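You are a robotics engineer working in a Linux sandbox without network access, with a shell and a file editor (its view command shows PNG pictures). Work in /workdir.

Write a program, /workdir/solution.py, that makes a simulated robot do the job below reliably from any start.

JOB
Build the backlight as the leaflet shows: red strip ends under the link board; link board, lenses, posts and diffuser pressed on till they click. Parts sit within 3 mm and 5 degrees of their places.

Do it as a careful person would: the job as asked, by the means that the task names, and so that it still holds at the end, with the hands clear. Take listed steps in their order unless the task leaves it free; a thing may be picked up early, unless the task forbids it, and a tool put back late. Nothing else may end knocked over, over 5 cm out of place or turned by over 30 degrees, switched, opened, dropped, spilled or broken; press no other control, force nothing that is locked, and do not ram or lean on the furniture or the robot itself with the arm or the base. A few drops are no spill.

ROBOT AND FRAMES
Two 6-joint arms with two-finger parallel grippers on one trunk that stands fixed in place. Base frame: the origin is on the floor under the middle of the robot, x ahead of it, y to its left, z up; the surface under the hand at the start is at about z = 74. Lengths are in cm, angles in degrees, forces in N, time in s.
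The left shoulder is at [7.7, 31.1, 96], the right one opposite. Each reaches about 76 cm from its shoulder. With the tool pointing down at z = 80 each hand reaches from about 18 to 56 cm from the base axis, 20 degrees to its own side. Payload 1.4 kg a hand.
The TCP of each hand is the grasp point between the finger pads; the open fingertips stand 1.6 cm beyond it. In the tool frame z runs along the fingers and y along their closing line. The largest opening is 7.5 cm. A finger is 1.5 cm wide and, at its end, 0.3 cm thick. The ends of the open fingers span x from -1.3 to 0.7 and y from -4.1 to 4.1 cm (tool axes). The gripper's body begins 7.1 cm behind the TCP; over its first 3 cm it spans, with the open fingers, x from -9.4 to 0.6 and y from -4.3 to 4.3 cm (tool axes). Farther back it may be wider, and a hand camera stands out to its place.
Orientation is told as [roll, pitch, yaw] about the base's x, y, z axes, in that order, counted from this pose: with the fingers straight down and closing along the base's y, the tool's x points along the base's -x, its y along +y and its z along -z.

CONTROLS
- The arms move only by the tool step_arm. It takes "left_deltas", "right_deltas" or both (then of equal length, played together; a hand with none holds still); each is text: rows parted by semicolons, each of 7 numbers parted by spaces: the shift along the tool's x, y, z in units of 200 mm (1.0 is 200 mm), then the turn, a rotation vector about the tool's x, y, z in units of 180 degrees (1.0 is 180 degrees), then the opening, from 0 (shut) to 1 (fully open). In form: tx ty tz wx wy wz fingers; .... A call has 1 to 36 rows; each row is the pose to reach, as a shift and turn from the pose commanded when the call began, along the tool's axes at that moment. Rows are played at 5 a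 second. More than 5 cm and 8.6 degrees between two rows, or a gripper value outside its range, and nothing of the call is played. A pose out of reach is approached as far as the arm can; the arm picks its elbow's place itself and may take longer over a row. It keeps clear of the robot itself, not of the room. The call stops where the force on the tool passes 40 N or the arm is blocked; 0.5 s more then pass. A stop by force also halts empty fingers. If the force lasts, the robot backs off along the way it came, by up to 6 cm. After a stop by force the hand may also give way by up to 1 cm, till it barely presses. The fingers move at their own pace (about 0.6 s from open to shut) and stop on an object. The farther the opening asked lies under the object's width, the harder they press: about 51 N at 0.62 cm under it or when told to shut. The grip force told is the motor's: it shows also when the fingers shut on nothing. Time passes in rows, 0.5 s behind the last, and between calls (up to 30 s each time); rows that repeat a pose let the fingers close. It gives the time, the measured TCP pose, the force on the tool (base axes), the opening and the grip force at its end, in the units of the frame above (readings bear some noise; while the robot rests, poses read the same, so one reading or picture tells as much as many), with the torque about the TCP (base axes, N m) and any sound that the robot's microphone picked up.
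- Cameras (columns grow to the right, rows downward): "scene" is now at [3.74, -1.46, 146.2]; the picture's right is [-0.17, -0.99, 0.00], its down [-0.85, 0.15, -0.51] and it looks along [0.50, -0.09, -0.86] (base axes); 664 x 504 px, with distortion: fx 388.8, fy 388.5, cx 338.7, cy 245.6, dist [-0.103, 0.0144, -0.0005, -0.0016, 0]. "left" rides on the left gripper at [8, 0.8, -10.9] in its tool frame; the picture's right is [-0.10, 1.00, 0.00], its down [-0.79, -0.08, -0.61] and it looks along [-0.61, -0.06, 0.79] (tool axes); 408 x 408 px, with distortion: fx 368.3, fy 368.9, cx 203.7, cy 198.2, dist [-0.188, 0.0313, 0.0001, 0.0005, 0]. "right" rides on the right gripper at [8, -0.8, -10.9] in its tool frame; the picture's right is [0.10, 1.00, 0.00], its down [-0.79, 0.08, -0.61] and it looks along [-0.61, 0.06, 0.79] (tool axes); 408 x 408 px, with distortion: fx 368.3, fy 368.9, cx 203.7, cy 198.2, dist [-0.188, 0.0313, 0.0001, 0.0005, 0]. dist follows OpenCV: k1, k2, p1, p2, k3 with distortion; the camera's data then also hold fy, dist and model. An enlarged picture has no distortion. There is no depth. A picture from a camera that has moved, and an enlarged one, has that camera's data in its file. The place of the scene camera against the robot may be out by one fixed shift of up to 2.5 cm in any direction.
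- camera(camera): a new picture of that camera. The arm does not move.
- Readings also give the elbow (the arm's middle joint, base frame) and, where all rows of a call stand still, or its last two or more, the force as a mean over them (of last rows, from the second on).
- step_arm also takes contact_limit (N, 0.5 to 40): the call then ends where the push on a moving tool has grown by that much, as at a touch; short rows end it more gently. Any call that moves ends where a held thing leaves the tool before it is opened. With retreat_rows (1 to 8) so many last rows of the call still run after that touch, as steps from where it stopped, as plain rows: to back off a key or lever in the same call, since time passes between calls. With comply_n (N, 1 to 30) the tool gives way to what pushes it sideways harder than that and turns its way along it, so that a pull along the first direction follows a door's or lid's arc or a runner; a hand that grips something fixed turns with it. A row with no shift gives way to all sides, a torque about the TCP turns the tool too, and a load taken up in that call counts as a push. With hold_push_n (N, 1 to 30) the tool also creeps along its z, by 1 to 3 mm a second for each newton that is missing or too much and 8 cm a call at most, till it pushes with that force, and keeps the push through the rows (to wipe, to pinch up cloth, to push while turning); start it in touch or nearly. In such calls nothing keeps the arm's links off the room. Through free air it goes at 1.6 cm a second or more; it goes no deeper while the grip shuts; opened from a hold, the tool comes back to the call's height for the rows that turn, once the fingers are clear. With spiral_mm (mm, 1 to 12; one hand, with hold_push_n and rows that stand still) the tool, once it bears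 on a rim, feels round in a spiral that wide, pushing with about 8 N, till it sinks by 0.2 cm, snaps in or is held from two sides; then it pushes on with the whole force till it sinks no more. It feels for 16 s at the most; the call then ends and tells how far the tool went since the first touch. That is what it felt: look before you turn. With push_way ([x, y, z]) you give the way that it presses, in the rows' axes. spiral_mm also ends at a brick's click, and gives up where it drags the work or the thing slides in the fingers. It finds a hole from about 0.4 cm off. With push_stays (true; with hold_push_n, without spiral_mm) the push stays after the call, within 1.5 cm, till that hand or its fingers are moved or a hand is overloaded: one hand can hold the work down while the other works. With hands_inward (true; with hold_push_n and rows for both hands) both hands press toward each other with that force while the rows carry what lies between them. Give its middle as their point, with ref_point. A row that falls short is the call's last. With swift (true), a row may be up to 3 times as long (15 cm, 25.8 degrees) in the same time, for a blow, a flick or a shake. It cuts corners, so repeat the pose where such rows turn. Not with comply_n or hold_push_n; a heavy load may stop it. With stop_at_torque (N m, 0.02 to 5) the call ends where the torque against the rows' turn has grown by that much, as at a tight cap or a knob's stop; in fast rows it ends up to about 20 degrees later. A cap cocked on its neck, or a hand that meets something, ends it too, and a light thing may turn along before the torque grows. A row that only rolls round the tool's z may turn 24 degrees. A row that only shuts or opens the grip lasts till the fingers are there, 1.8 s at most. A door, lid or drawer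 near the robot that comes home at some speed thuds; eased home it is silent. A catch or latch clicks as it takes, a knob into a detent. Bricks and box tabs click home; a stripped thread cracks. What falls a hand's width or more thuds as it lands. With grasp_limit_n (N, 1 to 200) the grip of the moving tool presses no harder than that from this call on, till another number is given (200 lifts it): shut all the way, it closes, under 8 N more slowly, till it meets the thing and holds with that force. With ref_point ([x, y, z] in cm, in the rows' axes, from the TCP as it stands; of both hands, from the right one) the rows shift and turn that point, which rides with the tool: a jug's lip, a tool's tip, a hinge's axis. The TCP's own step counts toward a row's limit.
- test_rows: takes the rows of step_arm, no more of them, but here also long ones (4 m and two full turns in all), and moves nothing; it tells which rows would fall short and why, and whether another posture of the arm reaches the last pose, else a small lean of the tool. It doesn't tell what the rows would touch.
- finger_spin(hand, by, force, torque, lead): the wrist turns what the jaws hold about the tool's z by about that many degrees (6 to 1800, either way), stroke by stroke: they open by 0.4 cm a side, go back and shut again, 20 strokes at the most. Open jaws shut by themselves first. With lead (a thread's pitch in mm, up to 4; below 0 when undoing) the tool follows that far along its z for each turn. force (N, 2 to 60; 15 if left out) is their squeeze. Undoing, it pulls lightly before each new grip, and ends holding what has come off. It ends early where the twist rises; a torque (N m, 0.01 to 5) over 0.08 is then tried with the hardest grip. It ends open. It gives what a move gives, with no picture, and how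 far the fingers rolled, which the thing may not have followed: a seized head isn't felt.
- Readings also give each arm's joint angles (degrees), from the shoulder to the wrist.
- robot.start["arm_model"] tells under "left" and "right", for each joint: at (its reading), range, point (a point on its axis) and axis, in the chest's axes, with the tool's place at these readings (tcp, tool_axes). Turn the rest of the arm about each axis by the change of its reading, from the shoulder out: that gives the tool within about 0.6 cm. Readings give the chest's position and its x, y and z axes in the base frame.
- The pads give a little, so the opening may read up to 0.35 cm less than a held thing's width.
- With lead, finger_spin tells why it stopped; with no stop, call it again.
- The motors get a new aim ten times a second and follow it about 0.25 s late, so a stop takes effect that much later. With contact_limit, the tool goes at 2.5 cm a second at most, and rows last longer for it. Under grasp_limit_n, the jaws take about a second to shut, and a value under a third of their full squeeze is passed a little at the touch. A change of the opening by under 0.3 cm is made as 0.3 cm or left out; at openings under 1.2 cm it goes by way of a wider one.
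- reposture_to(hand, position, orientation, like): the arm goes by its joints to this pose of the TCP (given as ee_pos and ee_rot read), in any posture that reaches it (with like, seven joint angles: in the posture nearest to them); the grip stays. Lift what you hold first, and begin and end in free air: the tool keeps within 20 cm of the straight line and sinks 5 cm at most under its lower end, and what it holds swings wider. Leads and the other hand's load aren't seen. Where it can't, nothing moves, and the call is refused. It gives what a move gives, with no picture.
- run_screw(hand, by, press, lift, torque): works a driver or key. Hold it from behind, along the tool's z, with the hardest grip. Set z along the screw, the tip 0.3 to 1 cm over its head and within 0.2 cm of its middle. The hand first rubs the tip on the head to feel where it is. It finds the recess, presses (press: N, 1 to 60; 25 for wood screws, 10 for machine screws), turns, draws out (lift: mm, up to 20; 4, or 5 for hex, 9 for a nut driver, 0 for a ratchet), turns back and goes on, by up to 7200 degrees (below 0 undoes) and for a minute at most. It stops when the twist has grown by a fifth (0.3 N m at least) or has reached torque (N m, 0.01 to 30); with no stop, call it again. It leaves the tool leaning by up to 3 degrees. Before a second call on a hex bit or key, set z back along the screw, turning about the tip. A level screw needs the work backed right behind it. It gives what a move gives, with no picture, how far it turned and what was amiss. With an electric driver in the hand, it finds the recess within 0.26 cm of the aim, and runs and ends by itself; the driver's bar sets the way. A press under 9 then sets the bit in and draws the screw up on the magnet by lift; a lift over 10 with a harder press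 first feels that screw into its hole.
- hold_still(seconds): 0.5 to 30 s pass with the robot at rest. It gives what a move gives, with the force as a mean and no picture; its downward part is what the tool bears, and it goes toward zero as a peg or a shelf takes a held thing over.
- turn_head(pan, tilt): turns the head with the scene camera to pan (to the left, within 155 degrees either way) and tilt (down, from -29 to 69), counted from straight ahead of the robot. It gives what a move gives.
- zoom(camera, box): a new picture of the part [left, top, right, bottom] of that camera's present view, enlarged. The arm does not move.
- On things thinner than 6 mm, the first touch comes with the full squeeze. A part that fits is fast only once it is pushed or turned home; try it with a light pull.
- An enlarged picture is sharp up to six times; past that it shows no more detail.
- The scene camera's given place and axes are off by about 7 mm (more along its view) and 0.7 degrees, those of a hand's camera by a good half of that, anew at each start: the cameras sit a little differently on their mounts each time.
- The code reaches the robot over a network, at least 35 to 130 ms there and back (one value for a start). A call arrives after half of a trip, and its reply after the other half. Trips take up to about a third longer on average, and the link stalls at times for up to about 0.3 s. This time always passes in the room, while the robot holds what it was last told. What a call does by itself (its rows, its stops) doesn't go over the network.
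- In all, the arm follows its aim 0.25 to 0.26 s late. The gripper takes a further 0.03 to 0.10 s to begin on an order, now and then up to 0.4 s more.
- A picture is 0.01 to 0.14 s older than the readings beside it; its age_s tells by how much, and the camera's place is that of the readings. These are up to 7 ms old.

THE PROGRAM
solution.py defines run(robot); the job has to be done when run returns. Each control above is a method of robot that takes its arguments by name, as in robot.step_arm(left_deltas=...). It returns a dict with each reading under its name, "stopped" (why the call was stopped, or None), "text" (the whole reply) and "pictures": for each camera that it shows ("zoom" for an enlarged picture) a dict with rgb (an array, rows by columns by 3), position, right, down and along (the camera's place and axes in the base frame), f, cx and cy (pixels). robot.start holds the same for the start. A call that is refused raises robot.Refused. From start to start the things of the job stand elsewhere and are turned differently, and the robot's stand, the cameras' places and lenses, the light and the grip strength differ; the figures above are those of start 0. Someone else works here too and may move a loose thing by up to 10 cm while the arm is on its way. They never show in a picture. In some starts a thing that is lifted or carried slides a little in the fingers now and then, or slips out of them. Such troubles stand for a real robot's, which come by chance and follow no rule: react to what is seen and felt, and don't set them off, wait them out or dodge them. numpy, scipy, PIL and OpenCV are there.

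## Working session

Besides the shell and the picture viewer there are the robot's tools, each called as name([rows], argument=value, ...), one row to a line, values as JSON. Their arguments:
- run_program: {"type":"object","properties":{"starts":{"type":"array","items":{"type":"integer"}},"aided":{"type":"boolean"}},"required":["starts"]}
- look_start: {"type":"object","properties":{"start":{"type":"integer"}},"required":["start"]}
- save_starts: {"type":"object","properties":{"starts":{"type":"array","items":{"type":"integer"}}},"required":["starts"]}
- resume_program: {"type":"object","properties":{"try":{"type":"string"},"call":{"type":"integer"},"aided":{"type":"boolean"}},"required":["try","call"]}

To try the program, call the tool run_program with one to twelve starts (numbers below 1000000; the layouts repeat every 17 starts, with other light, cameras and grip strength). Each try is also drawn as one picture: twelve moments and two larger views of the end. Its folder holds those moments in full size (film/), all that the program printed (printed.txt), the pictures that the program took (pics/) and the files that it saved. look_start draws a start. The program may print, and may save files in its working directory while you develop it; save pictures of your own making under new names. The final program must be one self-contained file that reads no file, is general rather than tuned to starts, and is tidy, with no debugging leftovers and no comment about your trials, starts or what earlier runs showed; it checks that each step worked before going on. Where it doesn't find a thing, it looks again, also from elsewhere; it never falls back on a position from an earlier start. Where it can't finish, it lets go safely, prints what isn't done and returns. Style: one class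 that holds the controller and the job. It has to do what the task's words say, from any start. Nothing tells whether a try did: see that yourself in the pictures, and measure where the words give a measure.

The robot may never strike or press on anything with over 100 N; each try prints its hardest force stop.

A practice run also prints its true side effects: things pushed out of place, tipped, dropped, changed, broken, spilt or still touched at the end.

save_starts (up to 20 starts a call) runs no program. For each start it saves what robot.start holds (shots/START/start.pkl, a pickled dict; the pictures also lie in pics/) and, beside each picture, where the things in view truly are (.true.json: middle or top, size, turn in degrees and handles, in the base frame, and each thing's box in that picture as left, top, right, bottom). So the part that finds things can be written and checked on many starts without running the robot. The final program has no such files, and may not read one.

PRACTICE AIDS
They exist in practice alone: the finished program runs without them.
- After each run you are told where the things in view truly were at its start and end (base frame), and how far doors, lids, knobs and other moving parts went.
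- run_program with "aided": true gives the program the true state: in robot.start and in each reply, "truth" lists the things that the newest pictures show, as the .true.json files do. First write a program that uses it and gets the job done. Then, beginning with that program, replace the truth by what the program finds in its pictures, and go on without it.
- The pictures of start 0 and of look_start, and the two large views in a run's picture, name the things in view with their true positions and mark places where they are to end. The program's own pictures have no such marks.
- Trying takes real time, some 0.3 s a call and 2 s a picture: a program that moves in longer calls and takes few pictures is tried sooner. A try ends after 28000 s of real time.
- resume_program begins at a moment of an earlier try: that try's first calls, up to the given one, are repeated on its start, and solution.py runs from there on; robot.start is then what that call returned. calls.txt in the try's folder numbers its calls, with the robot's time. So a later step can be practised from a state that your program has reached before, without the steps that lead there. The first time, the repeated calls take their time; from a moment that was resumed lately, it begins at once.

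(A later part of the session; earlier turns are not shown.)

```bash
cd /workdir; cat src/p1_geom.py src/p2_models.py
```

```text
"""Builds the backlight of the leaflet with two soft arms and three cameras.

Lengths are in cm, angles in degrees, forces in N; a pose is a 4 x 4 matrix.
"""
import functools
import itertools
from types import SimpleNamespace as Record

import cv2
import numpy as np
from scipy.optimize import linprog
from scipy.spatial.transform import Rotation

cv2.setNumThreads(1)

# ---------------------------------------------------------------- geometry

X, Y, Z = np.eye(3)
DOWN = np.diag([-1.0, 1.0, -1.0])


def spin(vector):
    """Rotation matrix of a rotation vector in degrees."""
    return cv2.Rodrigues(np.radians(np.asarray(vector, float)))[0]


def spin_of(matrix):
    return Rotation.from_matrix(matrix[:3, :3]).as_rotvec(degrees=True)


def pose(place=(0, 0, 0), axes=np.eye(3)):
    matrix = np.eye(4)
    matrix[:3, :3], matrix[:3, 3] = axes, place
    return matrix


def inverse(matrix):
    return pose(-matrix[:3, 3] @ matrix[:3, :3], matrix[:3, :3].T)


def carry(matrix, points):
    return np.asarray(points, float) @ matrix[:3, :3].T + matrix[:3, 3]


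def carry_each(matrices, points):
    return points @ np.swapaxes(matrices[..., :3, :3], -1, -2) + matrices[..., None, :3, 3]


def nudged(matrix, twist):
    """The pose shifted, and turned about its own origin, along its parent's axes."""
    return pose(matrix[:3, 3] + twist[:3], spin(twist[3:]) @ matrix[:3, :3])


def twist_to(goal, start):
    return np.r_[goal[:3, 3] - start[:3, 3], spin_of(goal @ inverse(start))]


def shifted(matrices, shifts):
    moved = np.array(matrices)
    moved[..., :3, 3] += shifts
    return moved


def norm(vectors):
    return np.linalg.norm(vectors, axis=-1)


def unit(vectors):
    return vectors / (norm(vectors)[..., None] + 1e-12)


def angle(a, b):
    return np.degrees(np.arccos(np.clip(unit(a) @ unit(b), -1, 1)))


def heading(vector):
    return np.degrees(np.arctan2(vector[1], vector[0]))


def swing(a, b):
    """The smallest rotation that takes direction a to direction b."""
    return spin(unit(np.cross(a, b) + 1e-9 * X) * angle(a, b))


def twist_columns(axes, origin, point):
    """Shift of a point and turn, for one degree about each of the axes (rows)."""
    return np.hstack([np.radians(np.cross(axes, point - origin)), axes]).T


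# ---------------------------------------------------------------- the arms

SIDE = {"left": -1, "right": 1}
JOINT_LOW = np.array([-148, -88, 17, -88, 2, -118.0])
JOINT_HIGH = np.array([173, 118, 175, 88, 178, 118.0])
UPPER_ARM, FOREARM, WRIST, HAND = 26.4, np.array([24.5, 0, 6]), 7.4, np.array([-4.4, 0, -16.63])


def shoulder(hand):
    return np.array([6.0, -30.0 * SIDE[hand], 96.0])


def linkage(hand, joints):
    """A point on each joint's axis, the axes, and the tool's pose."""
    side = SIDE[hand]
    base = spin(side * joints[0] * Z)
    upper = base @ spin(joints[1] * Y)
    fore = upper @ spin((joints[2] - 90) * Y)
    wrist = fore @ spin((joints[3] - 90) * Y)
    tool = wrist @ spin(side * (90 - joints[4]) * X) @ spin(-side * joints[5] * Z)
    points = np.cumsum([shoulder(hand), 2 * base[:, 0], UPPER_ARM * upper[:, 2], fore @ FOREARM,
                        -WRIST * wrist[:, 2], np.zeros(3)], axis=0)
    axes = np.array([side * Z, base[:, 1], base[:, 1], base[:, 1], -side * wrist[:, 0], -side * tool[:, 2]])
    return points, axes, pose(points[-1] + tool @ HAND, tool @ DOWN)


def forward(hand, joints):
    return linkage(hand, joints)[2]


def solve_joints(hand, tools):
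    """Joint angles for one tool pose or many; out of reach the elbow comes out under its limit."""
    side = SIDE[hand]
    axes = tools[..., :3, :3] @ DOWN
    x, y, z = np.moveaxis(tools[..., :3, 3] - axes @ HAND - shoulder(hand), -1, 0)
    azimuth = np.arctan2(y, x)
    cos, sin = np.cos(azimuth)[..., None], np.sin(azimuth)[..., None]
    ahead = cos * axes[..., 0, :] + sin * axes[..., 1, :]
    across = cos * axes[..., 1, :] - sin * axes[..., 0, :]
    pitch = np.arctan2(ahead[..., 2], axes[..., 2, 2])
    lean = -np.arcsin(np.clip(across[..., 2], -1, 1))
    roll = np.arctan2(across[..., 0], across[..., 1])
    out, up = np.hypot(x, y) - 2 + WRIST * np.sin(pitch), z + WRIST * np.cos(pitch)
    fore = norm(FOREARM)
    bend = np.arccos(np.clip((out ** 2 + up ** 2 - UPPER_ARM ** 2 - fore ** 2) / (2 * UPPER_ARM * fore), -1, 1))
    second = np.arctan2(out, up) - np.arctan2(fore * np.sin(bend), UPPER_ARM + fore * np.cos(bend))
    third = bend + np.arctan2(FOREARM[2], FOREARM[0])
    return np.degrees(np.stack([side * azimuth, second, third, pitch + np.pi - second - third,
                                np.pi / 2 - side * lean, -side * roll], axis=-1))


def joint_margin(joints):
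    return np.minimum(joints - JOINT_LOW, JOINT_HIGH - joints).min(axis=-1)


def weight_torques(hand, joints):
    """Rough torque of the arm's own weight about each joint, in N m."""
    points, axes, tool = linkage(hand, joints)
    middles = [*(points[1:4] + points[2:5]) / 2, tool[:3, 3] - 11 * tool[:3, 2]]
    torques = np.zeros(6)
    for middle, mass, joints_above in zip(middles, (1.5, 1.0, 0.4, 0.8), (2, 3, 4, 6)):
        arms = np.cross(middle - points[:joints_above], -Z)
        torques[:joints_above] += 0.0981 * mass * (arms * axes[:joints_above]).sum(axis=1)
    return torques


# ---------------------------------------------------------------- shapes

# How the logarithm of red, green and blue grows outward across a solid's outline.
ANY, DARK, BLACK, LIGHT = (0, 0, 0), (0.58, 0.58, 0.58), (-0.1, 0.4, 0.9), (-0.9, -0.4, 0)
YELLOW, RED, GREEN = (-0.5, -0.3, 0.8), (-0.8, 0.5, 0.3), (0.6, -1.0, 0.35)


def solid(lower, upper, shade=None, creases=False, shortest=0.0, step=0.3):
    """A convex body between two rings of corners, with sample points on its edges.

    Without a shade it only hides what lies behind it.
    """
    lower, upper = np.array(lower, float), np.array(upper, float)
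    count = len(lower)
    middle = (lower.mean(axis=0) + upper.mean(axis=0)) / 2
    next_lower, next_upper = np.roll(lower, -1, axis=0), np.roll(upper, -1, axis=0)
    normals = unit(np.vstack([np.cross(next_upper - lower, upper - next_lower)]
                             + [np.cross(ring[1] - ring[0], ring[2] - ring[1]) for ring in (lower, upper)]))
    anchors = np.vstack([lower, lower[0], upper[0]])
    normals *= np.sign(((anchors - middle) * normals).sum(axis=1))[:, None]
    rows = []
    for i in range(count if shade else 0):
        for a, b, face, sharp in ((lower[i], next_lower[i], count, creases),
                                  (upper[i], next_upper[i], count + 1, creases),
                                  (lower[i], upper[i], (i - 1) % count, creases and count == 4)):
            length = norm(b - a)
            pieces = int(length / step + 0.987) if length > shortest else 0
            for k in range(pieces):
                rows.append([*(a + (b - a) * (k + 0.5) / pieces), *((b - a) / length),
                             *normals[i], *normals[face], *shade, sharp])
    corners = np.vstack([lower, upper])
    return Record(edges=np.array(rows).reshape(-1, 16), normals=normals, offsets=(corners @ normals.T).max(axis=0),
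                  corners=corners, middle=middle, radius=norm(corners - middle).max())


def box(xs, ys, zs, *style, **options):
    rings = [[(xs[i], ys[j], z) for i, j in ((0, 0), (1, 0), (1, 1), (0, 1))] for z in zs]
    return solid(*rings, *style, **options)


def cone(x, y, zs, radii, *style, sides=14, **options):
    turns = np.arange(sides) * 2 * np.pi / sides
    rings = [np.c_[x + r * np.cos(turns), y + r * np.sin(turns), np.full(sides, z)] for z, r in zip(zs, radii)]
    return solid(*rings, *style, **options)


def span(middle, half):
    return middle - half, middle + half


def shape(solids):
    """Solids taken together: their edges and corners, points all over them, their middle and their reach."""
    edges, corners = np.vstack([s.edges for s in solids]), np.vstack([s.corners for s in solids])
    points = np.vstack([corners, edges[:, :3], edges[::3, :3] * (0.5, 0.5, 1)])
    return Record(solids=solids, edges=edges, corners=corners, points=points, middle=corners.mean(axis=0),
                  radius=norm(corners).max())


def hidden_by(body, eye, points):
    """Which points the solids of a shape hide from the eye (all in the shape's frame)."""
    sights = eye - points
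    lengths = norm(sights)
    sights = sights / lengths[:, None]
    hidden = np.zeros(len(points), bool)
    for piece in body.solids:
        near = np.flatnonzero(norm(np.cross(piece.middle - points, sights)) < piece.radius)
        if not len(near):
            continue
        room = piece.offsets - 0.012 - points[near] @ piece.normals.T
        rate = sights[near] @ piece.normals.T
        rate[abs(rate) < 1e-9] = 1e-9
        enter = np.where(rate < 0, room / rate, 0).max(axis=1)
        leave = np.where(rate > 0, room / rate, lengths[near, None]).min(axis=1)
        hidden[near] |= leave > np.maximum(enter, 0)
    return hidden


# ---------------------------------------------------------------- pictures

def prepare(picture):
    """A picture with its lens data, and the logarithm of its colours for finding edges."""
    axes = np.array([picture["right"], picture["down"], picture["along"]], float).T
    u, _, v = np.linalg.svd(axes)
    rgb = np.asarray(picture["rgb"], np.float32)
    smooth = cv2.GaussianBlur(rgb, (0, 0), 0.6) + 40
    seen = np.pad(np.ones(np.array(rgb.shape[:2]) - 8, bool), 4)
    return Record(rgb=rgb, smooth=smooth, tone=np.log(smooth), seen=seen, told=pose(picture["position"], u @ v),
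                  focal=np.array([picture["f"], picture.get("fy", picture["f"])]),
                  centre=np.array([picture["cx"], picture["cy"]]), size=np.array(rgb.shape[1::-1]),
                  dist=np.array(picture.get("dist", np.zeros(5)), float))


def project(picture, points):
    """Pixels of points given in the camera's frame."""
    limit = 1.2 if picture.dist.any() else 8
    flat = np.clip(points[..., :2] / np.maximum(points[..., 2:], 0.1), -limit, limit)
    x, y = flat[..., 0], flat[..., 1]
    k1, k2, p1, p2, _ = picture.dist
    r2 = x * x + y * y
    gain = 1 + k1 * r2 + k2 * r2 * r2
    bent = np.stack([x * gain + 2 * p1 * x * y + p2 * (r2 + 2 * x * x),
                     y * gain + p1 * (r2 + 2 * y * y) + 2 * p2 * x * y], axis=-1)
    return bent * picture.focal + picture.centre


def inside(picture, pixels):
    columns, rows = np.moveaxis(np.clip(pixels, 0, picture.size - 1).astype(int), -1, 0)
    return picture.seen[rows, columns]


def paint(mask, picture, body, where, swell=0):
    """Marks the pixels that a shape covers; where is its pose in the camera's frame."""
    for piece in body.solids:
        corners = carry(where, piece.corners)
        hull = cv2.convexHull(np.rint(project(picture, corners)).astype(np.int32))
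        if corners[:, 2].max() > 0:
            cv2.fillConvexPoly(mask, hull, 1)
            cv2.polylines(mask, [hull], True, 1, 2 * int(swell) + 1)
    return mask


def disc(diameter):
    return cv2.getStructuringElement(cv2.MORPH_ELLIPSE, (int(diameter) | 1,) * 2)


def sample(image, pixels):
    return cv2.remap(image, pixels.astype(np.float32), None, cv2.INTER_LINEAR, borderMode=cv2.BORDER_REPLICATE)


def outline(picture, camera, body, where, screens):
    """The visible edge points of a shape: pixels, outward normals, shades, and their motion per twist."""
    eye = carry(inverse(where), camera[:3, 3])
    edges = body.edges
    sight = unit(eye - edges[:, :3])
    first, second = (sight * edges[:, 6:9]).sum(axis=1), (sight * edges[:, 9:12]).sum(axis=1)
    rim = (first > 0) != (second > 0)
    index = np.flatnonzero(rim | ((np.minimum(first, second) > 0.2) & (edges[:, 15] > 0)))
    view = inverse(camera)
    index = index[inside(picture, project(picture, carry(view @ where, edges[index, :3])))]
    for screen, place in [(body, where), *screens]:
        back = inverse(place)
        index = index[~hidden_by(screen, carry(back, camera[:3, 3]), carry(back @ where, edges[index, :3]))]
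    edges, rim = edges[index], rim[index]
    points = carry(where, edges[:, :3])
    pixels = project(picture, carry(view, points))
    slope = np.stack([project(picture, carry(view, points + 0.01 * axis)) - pixels for axis in (X, Y, Z)], -1) * 100
    tangent = unit(np.einsum("nij,nj->ni", slope, edges[:, 3:6] @ where[:3, :3].T))
    normal = tangent[:, ::-1] * (1, -1)
    outward = np.einsum("nij,nj->ni", slope, (edges[:, 6:9] + edges[:, 9:12]) @ where[:3, :3].T)
    normal *= np.where((normal * outward).sum(axis=1) < 0, -1, 1)[:, None]
    turning = np.radians(np.cross((points - where[:3, 3])[:, None], slope))
    return Record(index=index, pixels=pixels, normal=normal, rim=rim, shade=edges[:, 12:15] * rim[:, None],
                  motion=np.concatenate([slope, turning], axis=2))


def rough_match(picture, line, spread):
    """Best twist on a lattice over the likely ones, and the spread that the lattice leaves."""
    pick = np.unique(np.linspace(0, len(line.pixels) - 1, 140).astype(int))
    pixels, normal, shade, motion = line.pixels[pick], line.normal[pick], line.shade[pick], line.motion[pick]
    root = np.linalg.cholesky(spread + 1e-10 * np.eye(6))
    power, ways = np.linalg.eigh(root.T @ np.einsum("nij,nik->jk", motion, motion) @ root / len(pick))
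    reach, ways = np.sqrt(np.maximum(power, 1e-9)), root @ ways
    step = 1.5
    while np.prod(2 * (3 * reach / step + 0.3).astype(int) + 1.0) > 14000:
        step *= 1.15
    counts = (3 * reach / step + 0.3).astype(int)
    lattice = np.stack(np.meshgrid(*[np.arange(-n, n + 1) * step / r for n, r in zip(counts, reach)]), -1).reshape(-1, 6)
    lattice = lattice[norm(lattice) < 3.3]
    twists = lattice @ ways.T
    spots = pixels.astype(np.float32) + (twists @ motion.reshape(-1, 6).T).astype(np.float32).reshape(len(twists), -1, 2)
    cell = max(1.0, 0.6 * step)
    low = np.clip(spots.min(axis=(0, 1)), 0, picture.size - 2) - cell
    cells = ((np.clip(spots.max(axis=(0, 1)), 1, picture.size) - low) / cell).astype(int) + 3
    cell, cells = (cell, cells) if cells.prod() < 20000 else (2 * cell, cells // 2 + 2)
    grid = low + cell * np.stack(np.meshgrid(np.arange(cells[0]), np.arange(cells[1])), -1)
    (left, top), (right, bottom) = np.maximum(low - 2 * step, 0).astype(int), (grid[-1, -1] + 2 * step).astype(int)
    smooth = sample(cv2.GaussianBlur(picture.tone[top:bottom, left:right], (0, 0), 0.5 * step), grid - (left, top))
    down, right = (g.reshape(-1, 3) * max(step, 2.5) / cell for g in np.gradient(smooth, axis=(0, 1)))
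    nx, ny = normal.astype(np.float32).T[:, :, None]
    signed = np.hstack([shade * nx, shade * ny]).astype(np.float32) @ np.hstack([right, down]).T
    tensor = np.stack([right * right, 2 * right * down, down * down]).sum(axis=2)
    response = np.where(shade.any(axis=1)[:, None], signed, np.sqrt(abs(np.hstack([nx * nx, nx * ny, ny * ny]) @ tensor)))
    response = np.clip(response, -0.05, None)
< truncated lines 339-517 >
...5), (0.3, 1.08), LIGHT, creases=True) for y in (-4.18, 0, 4.18)]
                 + [hole(0, y, 0.3, 0.29) for y in (-SOCKET_Y, SOCKET_Y)])


def lens_shape():
    return shape([cone(0, 0, (0, 0.82), (0.9, 0.9), ANY, creases=True, sides=32),
                  cone(0, 0, (0.82, 1.05), (0.87, 0.5), sides=12)])


def post_shape():
    return shape([cone(0, 0, (0, 1.22), (0.65, 0.65), LIGHT, sides=24, step=0.15),
                  cone(0, 0, (1.22, 2.7), (0.45, 0.16), LIGHT, step=0.15)])


def diffuser_shape():
    return shape([box(span(0, 12.74), span(0, 7.74), (1.09, 1.1), LIGHT, step=0.7), box(span(0, 13), span(0, 8), (0.9, 1.09))]
                 + [box(xs, ys, (0, 2), DARK, shortest=5, step=0.7) for xs, ys in frame_sides(27.8, 17.8, 1.16)])


def finger_shape(side):
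    """One finger, with the origin on the tool's z axis when it is shut."""
    def ring(z, back, thickness, front=0.67):
        return [(front, 0, z), (front, side * thickness, z), (back, side * 0.6 * thickness, z), (back, 0, z)]
    end = solid(ring(-0.8, -2.43, 0.68), ring(FINGER_TIP, -0.5, 0.27), DARK, step=0.12)
    end.edges = end.edges[end.edges[:, 2] > -0.7]
    return shape([end, solid(ring(-7.5, -8, 3.7, 0.75), ring(-0.7, -2.5, 0.75, 0.75))])


RACK = [(span(-9.6, 0.6), span(0, 5)), (span(9.6, 0.6), span(0, 5)), (span(0, 9), span(0, 0.4))]
SHAPES = {"pan": pan_shape(), "strip": strip_shape(), "board": board_shape(), "lens": lens_shape(),
          "post": post_shape(), "diffuser": diffuser_shape(),
          "mat": shape([box(span(0, 12.5), span(0, 7.5), (0, MAT_TOP), BLACK, shortest=5, step=0.7)]),
          "rack": shape([box(*bar, (0, top), YELLOW, shortest=1.3, step=0.45) for bar, top in zip(RACK, (1.2, 1.2, 0.4))])}
COUNT = {"pan": 1, "diffuser": 1, "mat": 1, "rack": 1, "strip": 2, "board": 1, "lens": 8, "post": 3}
# The larger things as seen from above: at what height, and which colours fill which rectangles.
PATTERNS = {"pan": (2, [("light", [(span(0, 13.2), span(0, 8.2))])]),
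            "diffuser": (1.3, [("white", [(span(0, 12.6), span(0, 7.6))])]),
            "mat": (0.6, [("dark", [(span(0, 12.5), span(0, 7.5))])]),
            "rack": (0.9, [("wood", RACK)]),
            "strip": (0.2, [("white", [((-10, 11.5), span(0, 0.8))]), ("red", [(span(-10.75, 0.6), span(0, 0.7))])]),
            "board": (0.3, [("green", [(span(0, 0.7), span(y, 1.1)) for y in (-2.1, 2.1)])])}
FINGERS = {side: finger_shape(side) for side in (1, -1)}
PALM = shape([box((-9.4, 1.2), span(0, 12), (-10, -6.3))])
GRIPPER = shape([box((-10, 1.2), span(0, 6.4), (-25, -6.6)), box((1, 10), span(0, 3), (-14, -9))])
LIMBS = [shape([box(span(0, 5.5), span(0, 5.5), (-5, length + 5))]) for length in (UPPER_ARM, norm(FOREARM), WRIST)]
PAN_MOUTH = shape([box(span(0, 13.5), span(0, 8.5), (PAN_TOP - 0.01, PAN_TOP))])
PLATE = shape([box((-17, 14.6), span(0, 42), (88, 91))])


def right_way_up(picture, camera, where):
    """Whether a lens shows its dark hole just when its pose says so."""
    face = carry(where, 0.5 * Z) + 0.45 * Z
    rings = face + np.array([0.2, 0.65])[:, None, None] * turns(15)[:, :3, 0]
    inner, outer = np.median(sample(picture.smooth, project(picture, carry(inverse(camera), rings)))[..., 1], axis=1)
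    return abs(where[2, 2]) < 0.8 or (inner < 0.86 * outer) == (where[2, 2] < 0)


def seats():
    """The leaflet's steps: each part's kind and its place in the pan's frame."""
    steps = [("strip", (0, side * RIB_Y, RIB_TOP)) for side in (1, -1)] + [("board", (SOCKET_X, 0, SOCKET_TOP))]
    steps += [("lens", (x, side * RIB_Y, RIB_TOP + STRIP_TOP)) for side in (1, -1) for x in LEDS]
    steps += [("post", (x, 0, PAN_FLOOR)) for x in POST_PINS] + [("diffuser", (0, 0, PAN_TOP - 0.9))]
    return [Record(kind=kind, local=pose(place), thing=None) for kind, place in steps]


@functools.lru_cache(maxsize=None)
def turns(step):
    return np.array([pose(axes=spin(degrees * Z)) for degrees in range(0, 360, step)])


SYMMETRY = {"strip": turns(360), "board": turns(180), "diffuser": turns(180), "lens": turns(15), "post": turns(15)}
ROUND = {"lens": (0.9, 0.82, 1.05), "post": (0.65, 1.22, 2.7)}    # radius, height of the cylinder, whole height
# From what tilt a part that is let go falls safely upright, onto its side, or upside down.
SAFE_TILT = {"strip": (45, 0, 0), "board": (42, 15, 0), "diffuser": (5, 0, 0), "lens": (36, 14, 14), "post": (24, 13, 0)}
# How high over its seat a part begins to be guided, and how hard it may have to be pressed.
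ENTRY = {"strip": 0.25, "board": 0.27, "lens": 0.25, "post": 0.3, "diffuser": 0.75}
PUSH = {"strip": 5, "board": 34, "lens": 20, "post": 30, "diffuser": 5}


# ---------------------------------------------------------------- heights

CELL, MAP_CORNER, MAP_SIZE = 0.2, np.array([0.0, -90.0]), np.array([480, 900])


def cell_of(points):
    return np.clip(np.rint((points[..., :2] - MAP_CORNER) / CELL).astype(int), 0, MAP_SIZE - 1)


def height_at(heights, points):
    cells = cell_of(points)
    return heights[cells[..., 0], cells[..., 1]]


def stamp(heights, body, where, margin=0.1):
    """Raises a map of heights to the top of a shape."""
    for piece in body.solids:
        corners = carry(where, piece.corners)
        low, high = cell_of(corners.min(axis=0) - margin), cell_of(corners.max(axis=0) + margin) + 1
        normals = piece.normals @ where[:3, :3].T
        spots = MAP_CORNER + CELL * np.moveaxis(np.mgrid[low[0]:high[0], low[1]:high[1]], 0, -1)
        room = piece.offsets + normals @ where[:3, 3] + margin * norm(normals[:, :2]) - spots @ normals[:, :2].T
        rise = np.where(abs(normals[:, 2]) < 1e-6, 1e-6, normals[:, 2])
        top = np.minimum((room / rise)[..., rise > 0].min(axis=-1), corners[:, 2].max())
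        patch = heights[low[0]:high[0], low[1]:high[1]]
        patch[:] = np.where(top >= (room / rise)[..., rise < 0].max(axis=-1), np.maximum(patch, top), patch)
    return heights


def clearance(heights, tools, points):
    """How far points that ride with each tool pose stay above the heights."""
    spots = carry_each(tools, points)
    return (spots[..., 2] - height_at(heights, spots)).min(axis=-1)


def beds(kind, places, heights):
    """How high a part would lie at each place, lengthwise along its x; infinite where it would not lie safely."""
    width, length = np.sort(abs(SHAPES[kind].corners[:, :2]).max(axis=0)) + 1.4
    xs = np.arange(-length, length, CELL if kind == "strip" else 0.6)
    under = np.array([height_at(heights, carry_each(places, xs[:, None] * X + y * Y))
                      for y in np.linspace(-width, width, int(2 * width) + 1)])
    level = under.max(axis=(0, 2))
    borne = under > level[:, None] - 0.08
    if kind == "strip":    # it may bridge two edges
        safe = np.all([borne[..., abs(xs - end) < 3].any(axis=2) for end in (-7.3, 7.3)], axis=(0, 1))
    else:
        safe = borne.all(axis=(0, 2)) & (abs(abs(level - TABLE - MAT_TOP / 2) - MAT_TOP / 2) < 0.1)
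    return np.where(safe & (level < TABLE + PAN_TOP + 0.2), level, np.inf)


def settle(body, where, heights):
    """Lowers a shape onto the heights and lets it tip, with its middle kept over one spot."""
    for _ in range(3):
        middle = carry(where, body.middle)
        points = carry(where, body.points) - middle
        needs = height_at(heights, middle + points) - points[:, 2]
        level, *slope = linprog((1, 0, 0), -np.c_[np.ones(len(points)), points[:, :2]], -needs,
                                bounds=[(None, None), (-0.3, 0.3), (-0.3, 0.3)]).x
        axes = swing(Z, np.array([-slope[0], -slope[1], 1])) @ where[:3, :3]
        where = pose((*middle[:2], level) - axes @ body.middle, axes)
        if norm(slope) < 0.15:
            break
    return where


# ---------------------------------------------------------------- grasps

@functools.lru_cache(maxsize=None)
def finger_points(opening, closed=None):
    """Points round both fingers, with room to spare that grows away from their tips."""
    points = []
    for back in (0, 0.3, 0.7, 1.2, 1.8, 2.4, 3.3, 4.3, 5.5, 7, 8.7):
        spare = 0.1 * back
        outer = opening / 2 + np.interp(back, (0, 2.4, 8.7), (0.35, 0.85, 3.0)) + spare
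        points += [(x, side * y, FINGER_TIP - back) for side in (1, -1)
                   for x in np.linspace(0.67 + spare, -0.5 - 0.8 * back - spare, 4)
                   for y in np.linspace((closed or opening) / 2 + 0.15, outer, 3)]
    return np.array(points)


BODY_POINTS = np.array([*itertools.product(np.linspace(-10, 1.2, 9), np.linspace(-5, 5, 9), (-6.6,)),
                        *itertools.product(np.linspace(2, 9.8, 5), np.linspace(-2.8, 2.8, 5), (-9.2, -12.8)),
                        *itertools.product((-10, -4, 1.2), (-6.4, 0, 6.4), (-10, -13, -16, -19, -22))])


def hand_points(opening, closed=None):
    return np.vstack([finger_points(opening, closed), BODY_POINTS])


def hits_plate(tools, points):
    """Whether points that ride with each tool pose come near the plate that the arms stand on."""
    x, y, z = np.moveaxis(carry_each(tools, points), -1, 0)
    spare = np.where((points[:, 0] > 1.5) & (points[:, 2] < -9), 0.8, 2.3)    # the camera may come nearer than the rest
    return ((x < 14.6 + spare) & (abs(y) < 43.5) & (abs(z - 89.7) < 2 + spare)).any(axis=-1)


def leaning_pad(lean):
    """A tool that closes along y and leans about it, with the lowest part of its pads at the origin."""
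    axes = spin(-lean * Y) @ DOWN
    mix = np.stack(np.meshgrid(np.linspace(0, 1, 41), np.linspace(0, 1, 41)), -1).reshape(-1, 2, 1)
    flat = ((PAD[0] + mix[:, 0] * (PAD[1] - PAD[0])) * (1 - mix[:, 1])
            + (PAD[3] + mix[:, 0] * (PAD[2] - PAD[3])) * mix[:, 1])
    spots = np.insert(flat, 1, 0, axis=1) @ axes.T
    lowest = spots[:, 2].min()
    return pose((-np.average(spots[:, 0], weights=np.maximum(lowest + 0.5 - spots[:, 2], 0)), 0, -lowest), axes)


LEANING_PADS = np.array([leaning_pad(lean) for lean in range(-48, 79, 6)])


def handles(kind, where):
    """Where a part can be pinched, in its own frame.

    Each handle is the point for the lowest part of the pads, the closing line, the way
    up, the width, how far above the point the pads may stay, and a cost.
    """
    up = where[2, :3]
    if kind in ROUND:
        radius, height, whole = ROUND[kind]
        level = unit(np.cross(up, Z) + 1e-6 * X)
        if abs(up[2]) > 0.7:
            point, up = (0.17 * Z, Z) if up[2] > 0 else ((height + 0.05) * Z, -Z)
            return [(point, spin(degrees * Z) @ level, up, 2 * radius, 0.22, 0) for degrees in range(0, 180, 15)]
        side = np.cross(Z, level)
        return [(height / 2 * Z - (radius - 0.17) * up, level, up, 2 * radius, 0.18, 0),
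                (whole / 2 * Z - (radius - 0.17) * side, Z, side, whole, 0.1, 5)]
    if kind == "strip":
        return ([((x, 0, -0.37), Y, Z, 1.8, 0.4, (x / 4) ** 2) for x in np.arange(-7.5, 8, 1.5)]
                + [((-10.76, y, 0.27), X, Z, 1.28, 0.06, 8 + 4 * abs(y)) for y in (0, -0.35, 0.35)])
    if kind == "board":
        side = X * np.sign(up[0] + 1e-6)
        return [handle for y in (0, -4.18, 4.18) for handle in
                [((0, y, 0.15), X, Z, 1.6, 0.25, abs(y)), ((0, y, 0.55) - 0.6 * side, Z, side, 1.1, 0.25, 2 + abs(y))]
                + [((x, y, 0.4), Y, Z, 1.72, 0.12, 3 + abs(y) + 4 * abs(x)) for x in (0, -0.35, 0.35)]]
    return ([((x, y, 1.25), Y, Z, 1.16, 0.2, abs(x) / 3) for x in (0, -4, 4, -8, 8) for y in (-8.32, 8.32)]
            + [((x, y, 1.25), X, Z, 1.16, 0.2, 2 + abs(y) / 3) for y in (0, -4, 4) for x in (-13.32, 13.32)])


def grasps(kind, where, heights):
    """All tool poses that can pinch a part among the heights round it."""
    found, all_heights = [], stamp(heights.copy(), SHAPES[kind], where)
    for point, line, up, width, slack, cost in handles(kind, where):
        slant = abs(where[2, :3] @ line)
        if slant > 0.3:
            continue
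        tools = np.concatenate([where @ pose(point, np.array([np.cross(way, up), way, up]).T) @ LEANING_PADS
                                for way in (line, -line)])
        tools = tools[(tools[:, 2, 2] < -0.6) & (clearance(all_heights, tools, BODY_POINTS) > 0.3)]
        for extra, aside, squeeze in ((1.4, 0, 0), (0.8, 0, 1), (0.45, 0, 3), (0.6, 0.3, 6), (0.6, -0.3, 6)):
            moved = shifted(tools, aside * where[:3, :3] @ np.cross(line, up))
            rises = np.maximum(0.02 - clearance(heights, moved, finger_points(width + extra, width)), 0)
            fits = rises <= slack
            found += [Record(hold=inverse(where) @ shifted(tool, rise * Z), width=width, opening=width + extra,
                             cost=cost + squeeze + 3 * rise + 6 * slant, thin=rise > 0.25)
                      for tool, rise in zip(moved[fits], rises[fits])]
            tools = tools[~fits]
    return found


def poises(kind, hold, opening):
    """Ways to set a held part down at the origin, lengthwise along x: the tool's pose, the part's pose at rest, a cost."""
    body, found = SHAPES[kind], []
    for lean in range(-36, 49, 6):
        leaning = pose(axes=spin(-lean * Y) @ DOWN) @ inverse(hold)
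        up = leaning[2, :3]
        stable = [Z, unit(up * (1, kind in ROUND, 0) + 1e-6 * X), -Z]
        for flips, (way, limit) in enumerate(zip(stable, SAFE_TILT[kind])):
            part = pose(axes=spin(np.clip(90 - angle(leaning[:3, :3] @ way, Y), -12, 12) * X)) @ leaning
            tilt = angle(part[2, :3], way)
            if tilt >= limit:
                continue
            corners = carry(part, body.corners)
            foot = corners[corners[:, 2].argmin()]
            rest = pose(foot, swing(part[:3, :3] @ way, Z)) @ pose(-foot) @ part
            lowest = min(foot[2], carry(part @ hold, hand_points(opening))[:, 2].min() - 0.03)
            rest[2, 3] += lowest - carry(rest, body.corners)[:, 2].min()
            middle = carry(rest, body.middle)
            fall = carry(part, body.middle)[2] - middle[2]
            if fall < 0.75:
                lengthwise = heading(rest[:3, int(kind == "board")])
                origin = pose(axes=spin(-lengthwise * Z)) @ pose((-middle[0], -middle[1], -lowest))
                found.append(Record(tool=origin @ part @ hold, rest=origin @ rest, flips=flips,
                                    cost=16 * flips + 3 * (tilt / limit) ** 2 + 6 * max(fall, 0)))
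    return sorted(found, key=lambda poise: poise.cost)


def strain(hand, joints, tools):
    """A cost for each posture: infinite out of reach, high near a joint's limit or at a steep lean."""
    margin = joint_margin(joints)
    cost = (np.degrees(np.arccos(np.clip(-tools[..., 2, 2], -1, 1))) / 22) ** 2 + (joints[..., 5] / 90) ** 2
    cost += 12 / np.maximum(margin + 1, 0.1) + (np.maximum(joints[..., 0] - 50, 0) / 12) ** 2
    cost += (np.maximum(58 - joints[..., 2], 0) / 18) ** 2    # a stretched arm is hard to set finely
    return np.where((margin > 1.5) & (joints[..., 0] < 75) & (SIDE[hand] * tools[..., 1, 3] < 24), cost, np.inf)
```

```bash
cd /workdir; sed -n 335,466p src/p1_geom.py; sed -n 1,55p src/p2_models.py
```

```text
    signed = np.hstack([shade * nx, shade * ny]).astype(np.float32) @ np.hstack([right, down]).T
    tensor = np.stack([right * right, 2 * right * down, down * down]).sum(axis=2)
    response = np.where(shade.any(axis=1)[:, None], signed, np.sqrt(abs(np.hstack([nx * nx, nx * ny, ny * ny]) @ tensor)))
    response = np.clip(response, -0.05, None)
    response /= abs(response) + 0.15
    response[:, ~inside(picture, grid).ravel()] = 0.1
    at = np.clip((spots - low.astype(np.float32)) / cell + 0.5, 0, cells - 1).astype(np.int32)
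    score = response[np.arange(len(pick)), at[..., 1] * cells[0] + at[..., 0]].mean(axis=1)
    best = np.argmax(score - 0.004 * (lattice ** 2).sum(axis=1))
    return twists[best], (ways * np.minimum(1, 0.55 * step / reach) ** 2) @ ways.T, step


def edge_offsets(picture, line, width):
    """How far outward of each outline point its edge lies, and how clear that edge is."""
    steps = np.arange(-5, 5.1, 0.5)
    profile = sample(picture.smooth, line.pixels[:, None] + steps[:, None] * line.normal[:, None])
    profile /= profile.mean(axis=1, keepdims=True)
    change, steps = profile[:, 2:] - profile[:, :-2], steps[1:-1]
    response = np.where(line.shade.any(axis=1)[:, None], (change * line.shade[:, None]).sum(axis=2), norm(change))
    before, middle, after = response[:, :-2], response[:, 1:-1], response[:, 2:]
    merit = np.where((middle >= before) & (middle > after), np.sqrt(np.maximum(middle, 0)), 0)
    merit *= np.exp(-0.5 * (steps[1:-1] / width) ** 2)
    at = np.arange(len(merit)), merit.argmax(axis=1)
    bend = np.minimum(before[at] + after[at] - 2 * middle[at], -1e-6)
    offsets = steps[1:-1][at[1]] + 0.5 * np.clip(0.5 * (before[at] - after[at]) / bend, -0.5, 0.5)
    return offsets, np.clip((middle[at] - 0.012) / 0.04, 0, 1) * (merit[at] > 0)


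def match(picture, camera, body, where, spread, screens=()):
    """Lays a shape on the edges in a picture, starting from a pose with a given spread.

    Gives the twist to the best pose, the information that the picture holds
    about it, and the share of the outline that found an edge.
    """
    twist, left = np.zeros(6), spread
    for _ in range(4):
        line = outline(picture, camera, body, nudged(where, twist), screens)
        if len(line.pixels) < 8:
            return None
        change, left, step = rough_match(picture, line, left)
        twist = twist + change
        if step < 1.6:
            break
    prior = np.linalg.inv(spread + 1e-10 * np.eye(6))
    for width in (2.5, 1.8, 1.3, 1.0):
        line = outline(picture, camera, body, nudged(where, twist), screens)
        if len(line.pixels) < 8:
            return None
        offsets, clear = edge_offsets(picture, line, width)
        # The seventh unknown is how much blur swells the whole outline.
        rows = np.c_[np.einsum("ni,nij->nj", line.normal, line.motion), line.rim]
        misses = offsets
        for _ in range(3):
            weights = clear / (1 + (misses / (0.5 * width)) ** 2) * min(2.0, 200 / len(rows))
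            normal_matrix, pull = rows.T @ (rows * weights[:, None]), rows.T @ (weights * offsets)
            normal_matrix[6, 6] += 1 / 0.35 ** 2
            change = np.linalg.solve(normal_matrix + np.pad(prior, (0, 1)), pull - np.r_[prior @ twist, 0])
            misses = offsets - rows @ change
        twist = twist + change[:6]
    information = normal_matrix[:6, :6] - np.outer(normal_matrix[6, :6], normal_matrix[6, :6]) / normal_matrix[6, 6]
    tolerance = np.clip(0.035 * picture.focal[0] / norm(where[:3, 3] - camera[:3, 3]), 1, 1.8)
    found = clear * (abs(misses) < tolerance) * (abs(offsets) < tolerance + 0.8)
    return Record(twist=twist, information=information, pull=(information + prior) @ twist, share=np.average(found, weights=0.3 + 0.7 * line.rim),
                  count=len(found), surprise=twist @ prior @ twist, found=found, line=line)


def balanced(picture):
    """A picture's colours, scaled so that the blue table always looks the same."""
    red, green, blue = picture.rgb[::4, ::4].reshape(-1, 3).T
    table = (blue > 1.22 * green) & (green > 1.3 * red) & (blue > 70)
    if table.mean() < 0.04:
        return picture.rgb
    colour = np.median([red[table], green[table], blue[table]], axis=1)
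    return picture.rgb * np.float32(110 / colour[1] * ((0.64, 1, 1.39) / (colour / colour[1])) ** 0.6)


def from_above(pictures, camera, low, high, cell):
    """Pictures of one camera, redrawn as if it looked straight down: a plan of the table between two corners."""
    axes = np.diag([1.0, -1.0, -1.0])
    size = np.ceil((np.array(high) - low) / cell).astype(int)
    spots = np.dstack(np.broadcast_arrays(low[0] + cell * np.arange(size[0]), high[1] - cell * np.arange(size[1])[:, None], TABLE))
    rays = carry(inverse(camera), spots[::4, ::4])
    knots = np.dstack(np.meshgrid(np.arange(size[0]), np.arange(size[1]))) / 4
    rgb, total = np.zeros((*size[::-1], 3), np.float32), np.zeros(size[::-1], np.float32)
    for picture in pictures:
        pixels = sample(project(picture, rays).astype(np.float32), knots)
        weight = np.clip(np.minimum(pixels, picture.size - 1 - pixels).min(axis=-1), 0, 30).astype(np.float32)
        weight[-4:] = weight[:, -4:] = 0
        rgb += sample(balanced(picture), pixels) * weight[..., None]
        total += weight
    x, y, z = camera[:3, 3]
    plan = prepare({"rgb": rgb / np.maximum(total, 1e-6)[..., None], "position": (x, y, z), "right": X, "down": -Y,
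                    "along": -Z, "f": (z - TABLE) / cell, "cx": (x - low[0]) / cell, "cy": (high[1] - y) / cell})
    plan.turned, plan.cell = pose(axes=camera[:3, :3].T @ axes), cell
    plan.seen &= total > 5
    return plan


def colours(rgb):
    """Masks of the colours that tell the things apart, in a balanced picture."""
    red, green, blue = np.moveaxis(cv2.GaussianBlur(rgb, (0, 0), 0.8) + 1, -1, 0)
    warm, cool = red / green, blue / green
    plain = (abs(warm - 0.95) < 0.2) & (abs(cool - 1.04) < 0.13)
    return {"blue": (cool > 1.24) & (warm < 0.8), "plain": plain, "light": (red > 100) & (cool < 1.17),
            "white": plain & (green > 180), "dark": (green > 8) & (green < 90) & (cool < 1.2) & (abs(warm - 1) < 0.25),
            "red": warm > 2, "green": (warm < 0.75) & (cool < 0.9), "wood": (warm > 1.04) & (warm < 1.5) & (cool < 0.8)}


def pattern_peaks(masks, cell, pattern, step, count):
    """The best places of a pattern of coloured rectangles in a plan: score, pixel and yaw."""
    reach = max(np.hypot(max(map(abs, xs)), max(map(abs, ys))) for _, boxes in pattern for xs, ys in boxes) + 1.5
    coarse = max(1, round(reach / 40 / cell))
    half = int(reach / cell / coarse)
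    xs, ys = np.meshgrid(*[np.arange(-half, half + 1) * cell * coarse] * 2)
    layers = [cv2.blur(masks[colour].astype(np.float32), (coarse, coarse), anchor=(0, 0))[::coarse, ::coarse]
              for colour, _ in pattern]
    best, yaws = np.full(layers[0].shape, -1, np.float32), np.zeros(layers[0].shape)
    for yaw in np.arange(0, 360 if pattern[-1][0] == "red" else 180, step):
        along, across, _ = np.moveaxis(np.dstack([xs, -ys, 0 * xs]) @ spin(yaw * Z), -1, 0)
        score = 0
        for layer, (_, boxes) in zip(layers, pattern):
            out = np.min([np.maximum(np.maximum(a - along, along - b), np.maximum(c - across, across - d))
                          for (a, b), (c, d) in boxes], axis=0)
            core, ring = np.clip(0.5 - out / cell / coarse, 0, 1), (out > 0.5) & (out < 1.5)
            score = score + cv2.filter2D(layer, -1, np.float32(core / core.sum() - 0.8 * ring / ring.sum()) / len(pattern),
                                         borderType=cv2.BORDER_CONSTANT)
        yaws[score > best] = yaw
        best = np.maximum(best, score)
    for _ in range(count):
        _, score, _, spot = cv2.minMaxLoc(best)
        yield score, (np.array(spot) + 0.5) * coarse - 0.5, yaws[spot[::-1]]
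        cv2.circle(best, spot, int(2.5 / cell / coarse), -1, -1)


# ---------------------------------------------------------------- the parts
# Every part has its origin under its middle. The pan's socket is at its -x
# end and its label on its -y side; a strip's red end is at its -x end.

TABLE = 74.0
PAN_FLOOR, PAN_TOP, RIB_TOP, SOCKET_TOP = 0.42, 3.2, 1.08, 1.8
RIB_Y, SOCKET_X, SOCKET_Y = 4.21, -10.83, 1.7
STRIP_PINS, POST_PINS, LEDS = (-8.51, 7.02), (-5.01, 1.8, 8.62), (-5.97, -0.77, 4.42, 9.61)
STRIP_TOP, MAT_TOP = 0.18, 0.6
COVER_SPOTS = [(0, 0, 3.55), (0, 8.3, 4.45), (0, -8.3, 4.45), (13.3, 0, 4.45), (-13.3, 0, 4.45)]
FINGER_TIP = 1.6
PAD = np.array([(0.66, FINGER_TIP), (-0.5, FINGER_TIP), (-2.43, -0.8), (0.68, -0.8)])


def frame_sides(length, width, thickness):
    for side in (1, -1):
        yield span(0, length / 2), (side * (width / 2 - thickness), side * width / 2)
        yield (side * (length / 2 - thickness), side * length / 2), span(0, width / 2)


def hole(x, y, z, radius):
    return cone(x, y, span(z, 0.001), (radius, radius), DARK, shortest=0.05)


def pan_shape():
    solids = [box(span(0, 13.4), span(0, 8.4), (0, PAN_FLOOR)),
              box(span(SOCKET_X, 0.75), span(0, 2.45), (PAN_FLOOR, SOCKET_TOP), DARK)]
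    for xs, ys in frame_sides(27, 17, 0.26):
        wall = box(xs, ys, (PAN_FLOOR, PAN_TOP - 0.01), DARK, shortest=5, step=0.7)
        wall.edges = wall.edges[(abs(wall.edges[:, :3]) < (13.49, 8.49, 1)).all(axis=1)]
        solids += [wall, box(xs, ys, (PAN_TOP - 0.01, PAN_TOP), LIGHT, shortest=5, step=0.7)]
    for side in (1, -1):
        solids.append(box((-11.6, 11.2), span(side * RIB_Y, 0.55), (PAN_FLOOR, RIB_TOP)))
        solids.append(cone(SOCKET_X, side * SOCKET_Y, (SOCKET_TOP, SOCKET_TOP + 0.35), (0.245, 0.245), YELLOW))
        solids += [cone(x, side * RIB_Y, (RIB_TOP, RIB_TOP + 0.4), (0.2, 0.19), YELLOW) for x in STRIP_PINS]
    return shape(solids + [cone(x, 0, (PAN_FLOOR, PAN_FLOOR + 0.4), (0.255, 0.255), DARK) for x in POST_PINS])


def strip_shape():
    return shape([box(span(0, 11.5), span(0, 0.9), (0, STRIP_TOP), LIGHT, shortest=1, step=0.45),
                  box((-11.4, -10.12), span(0, 0.77), (STRIP_TOP, 0.7), RED)]
                 + [hole(x, 0, STRIP_TOP, 0.26) for x in STRIP_PINS]
                 + [cone(x, 0, (STRIP_TOP, STRIP_TOP + 0.13), (0.275, 0.275), YELLOW) for x in LEDS]
                 + [cone(x, 0, (STRIP_TOP + 0.13, STRIP_TOP + 0.31), (0.26, 0.13)) for x in LEDS])


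def board_shape():
    return shape([box(span(0, 0.8), span(0, 5.1), (0, 0.3), GREEN, shortest=1)]
                 + [box(span(0, 0.785), span(y, 0.85), (0.3, 1.08), LIGHT, creases=True) for y in (-4.18, 0, 4.18)]
                 + [hole(0, y, 0.3, 0.29) for y in (-SOCKET_Y, SOCKET_Y)])


def lens_shape():
```

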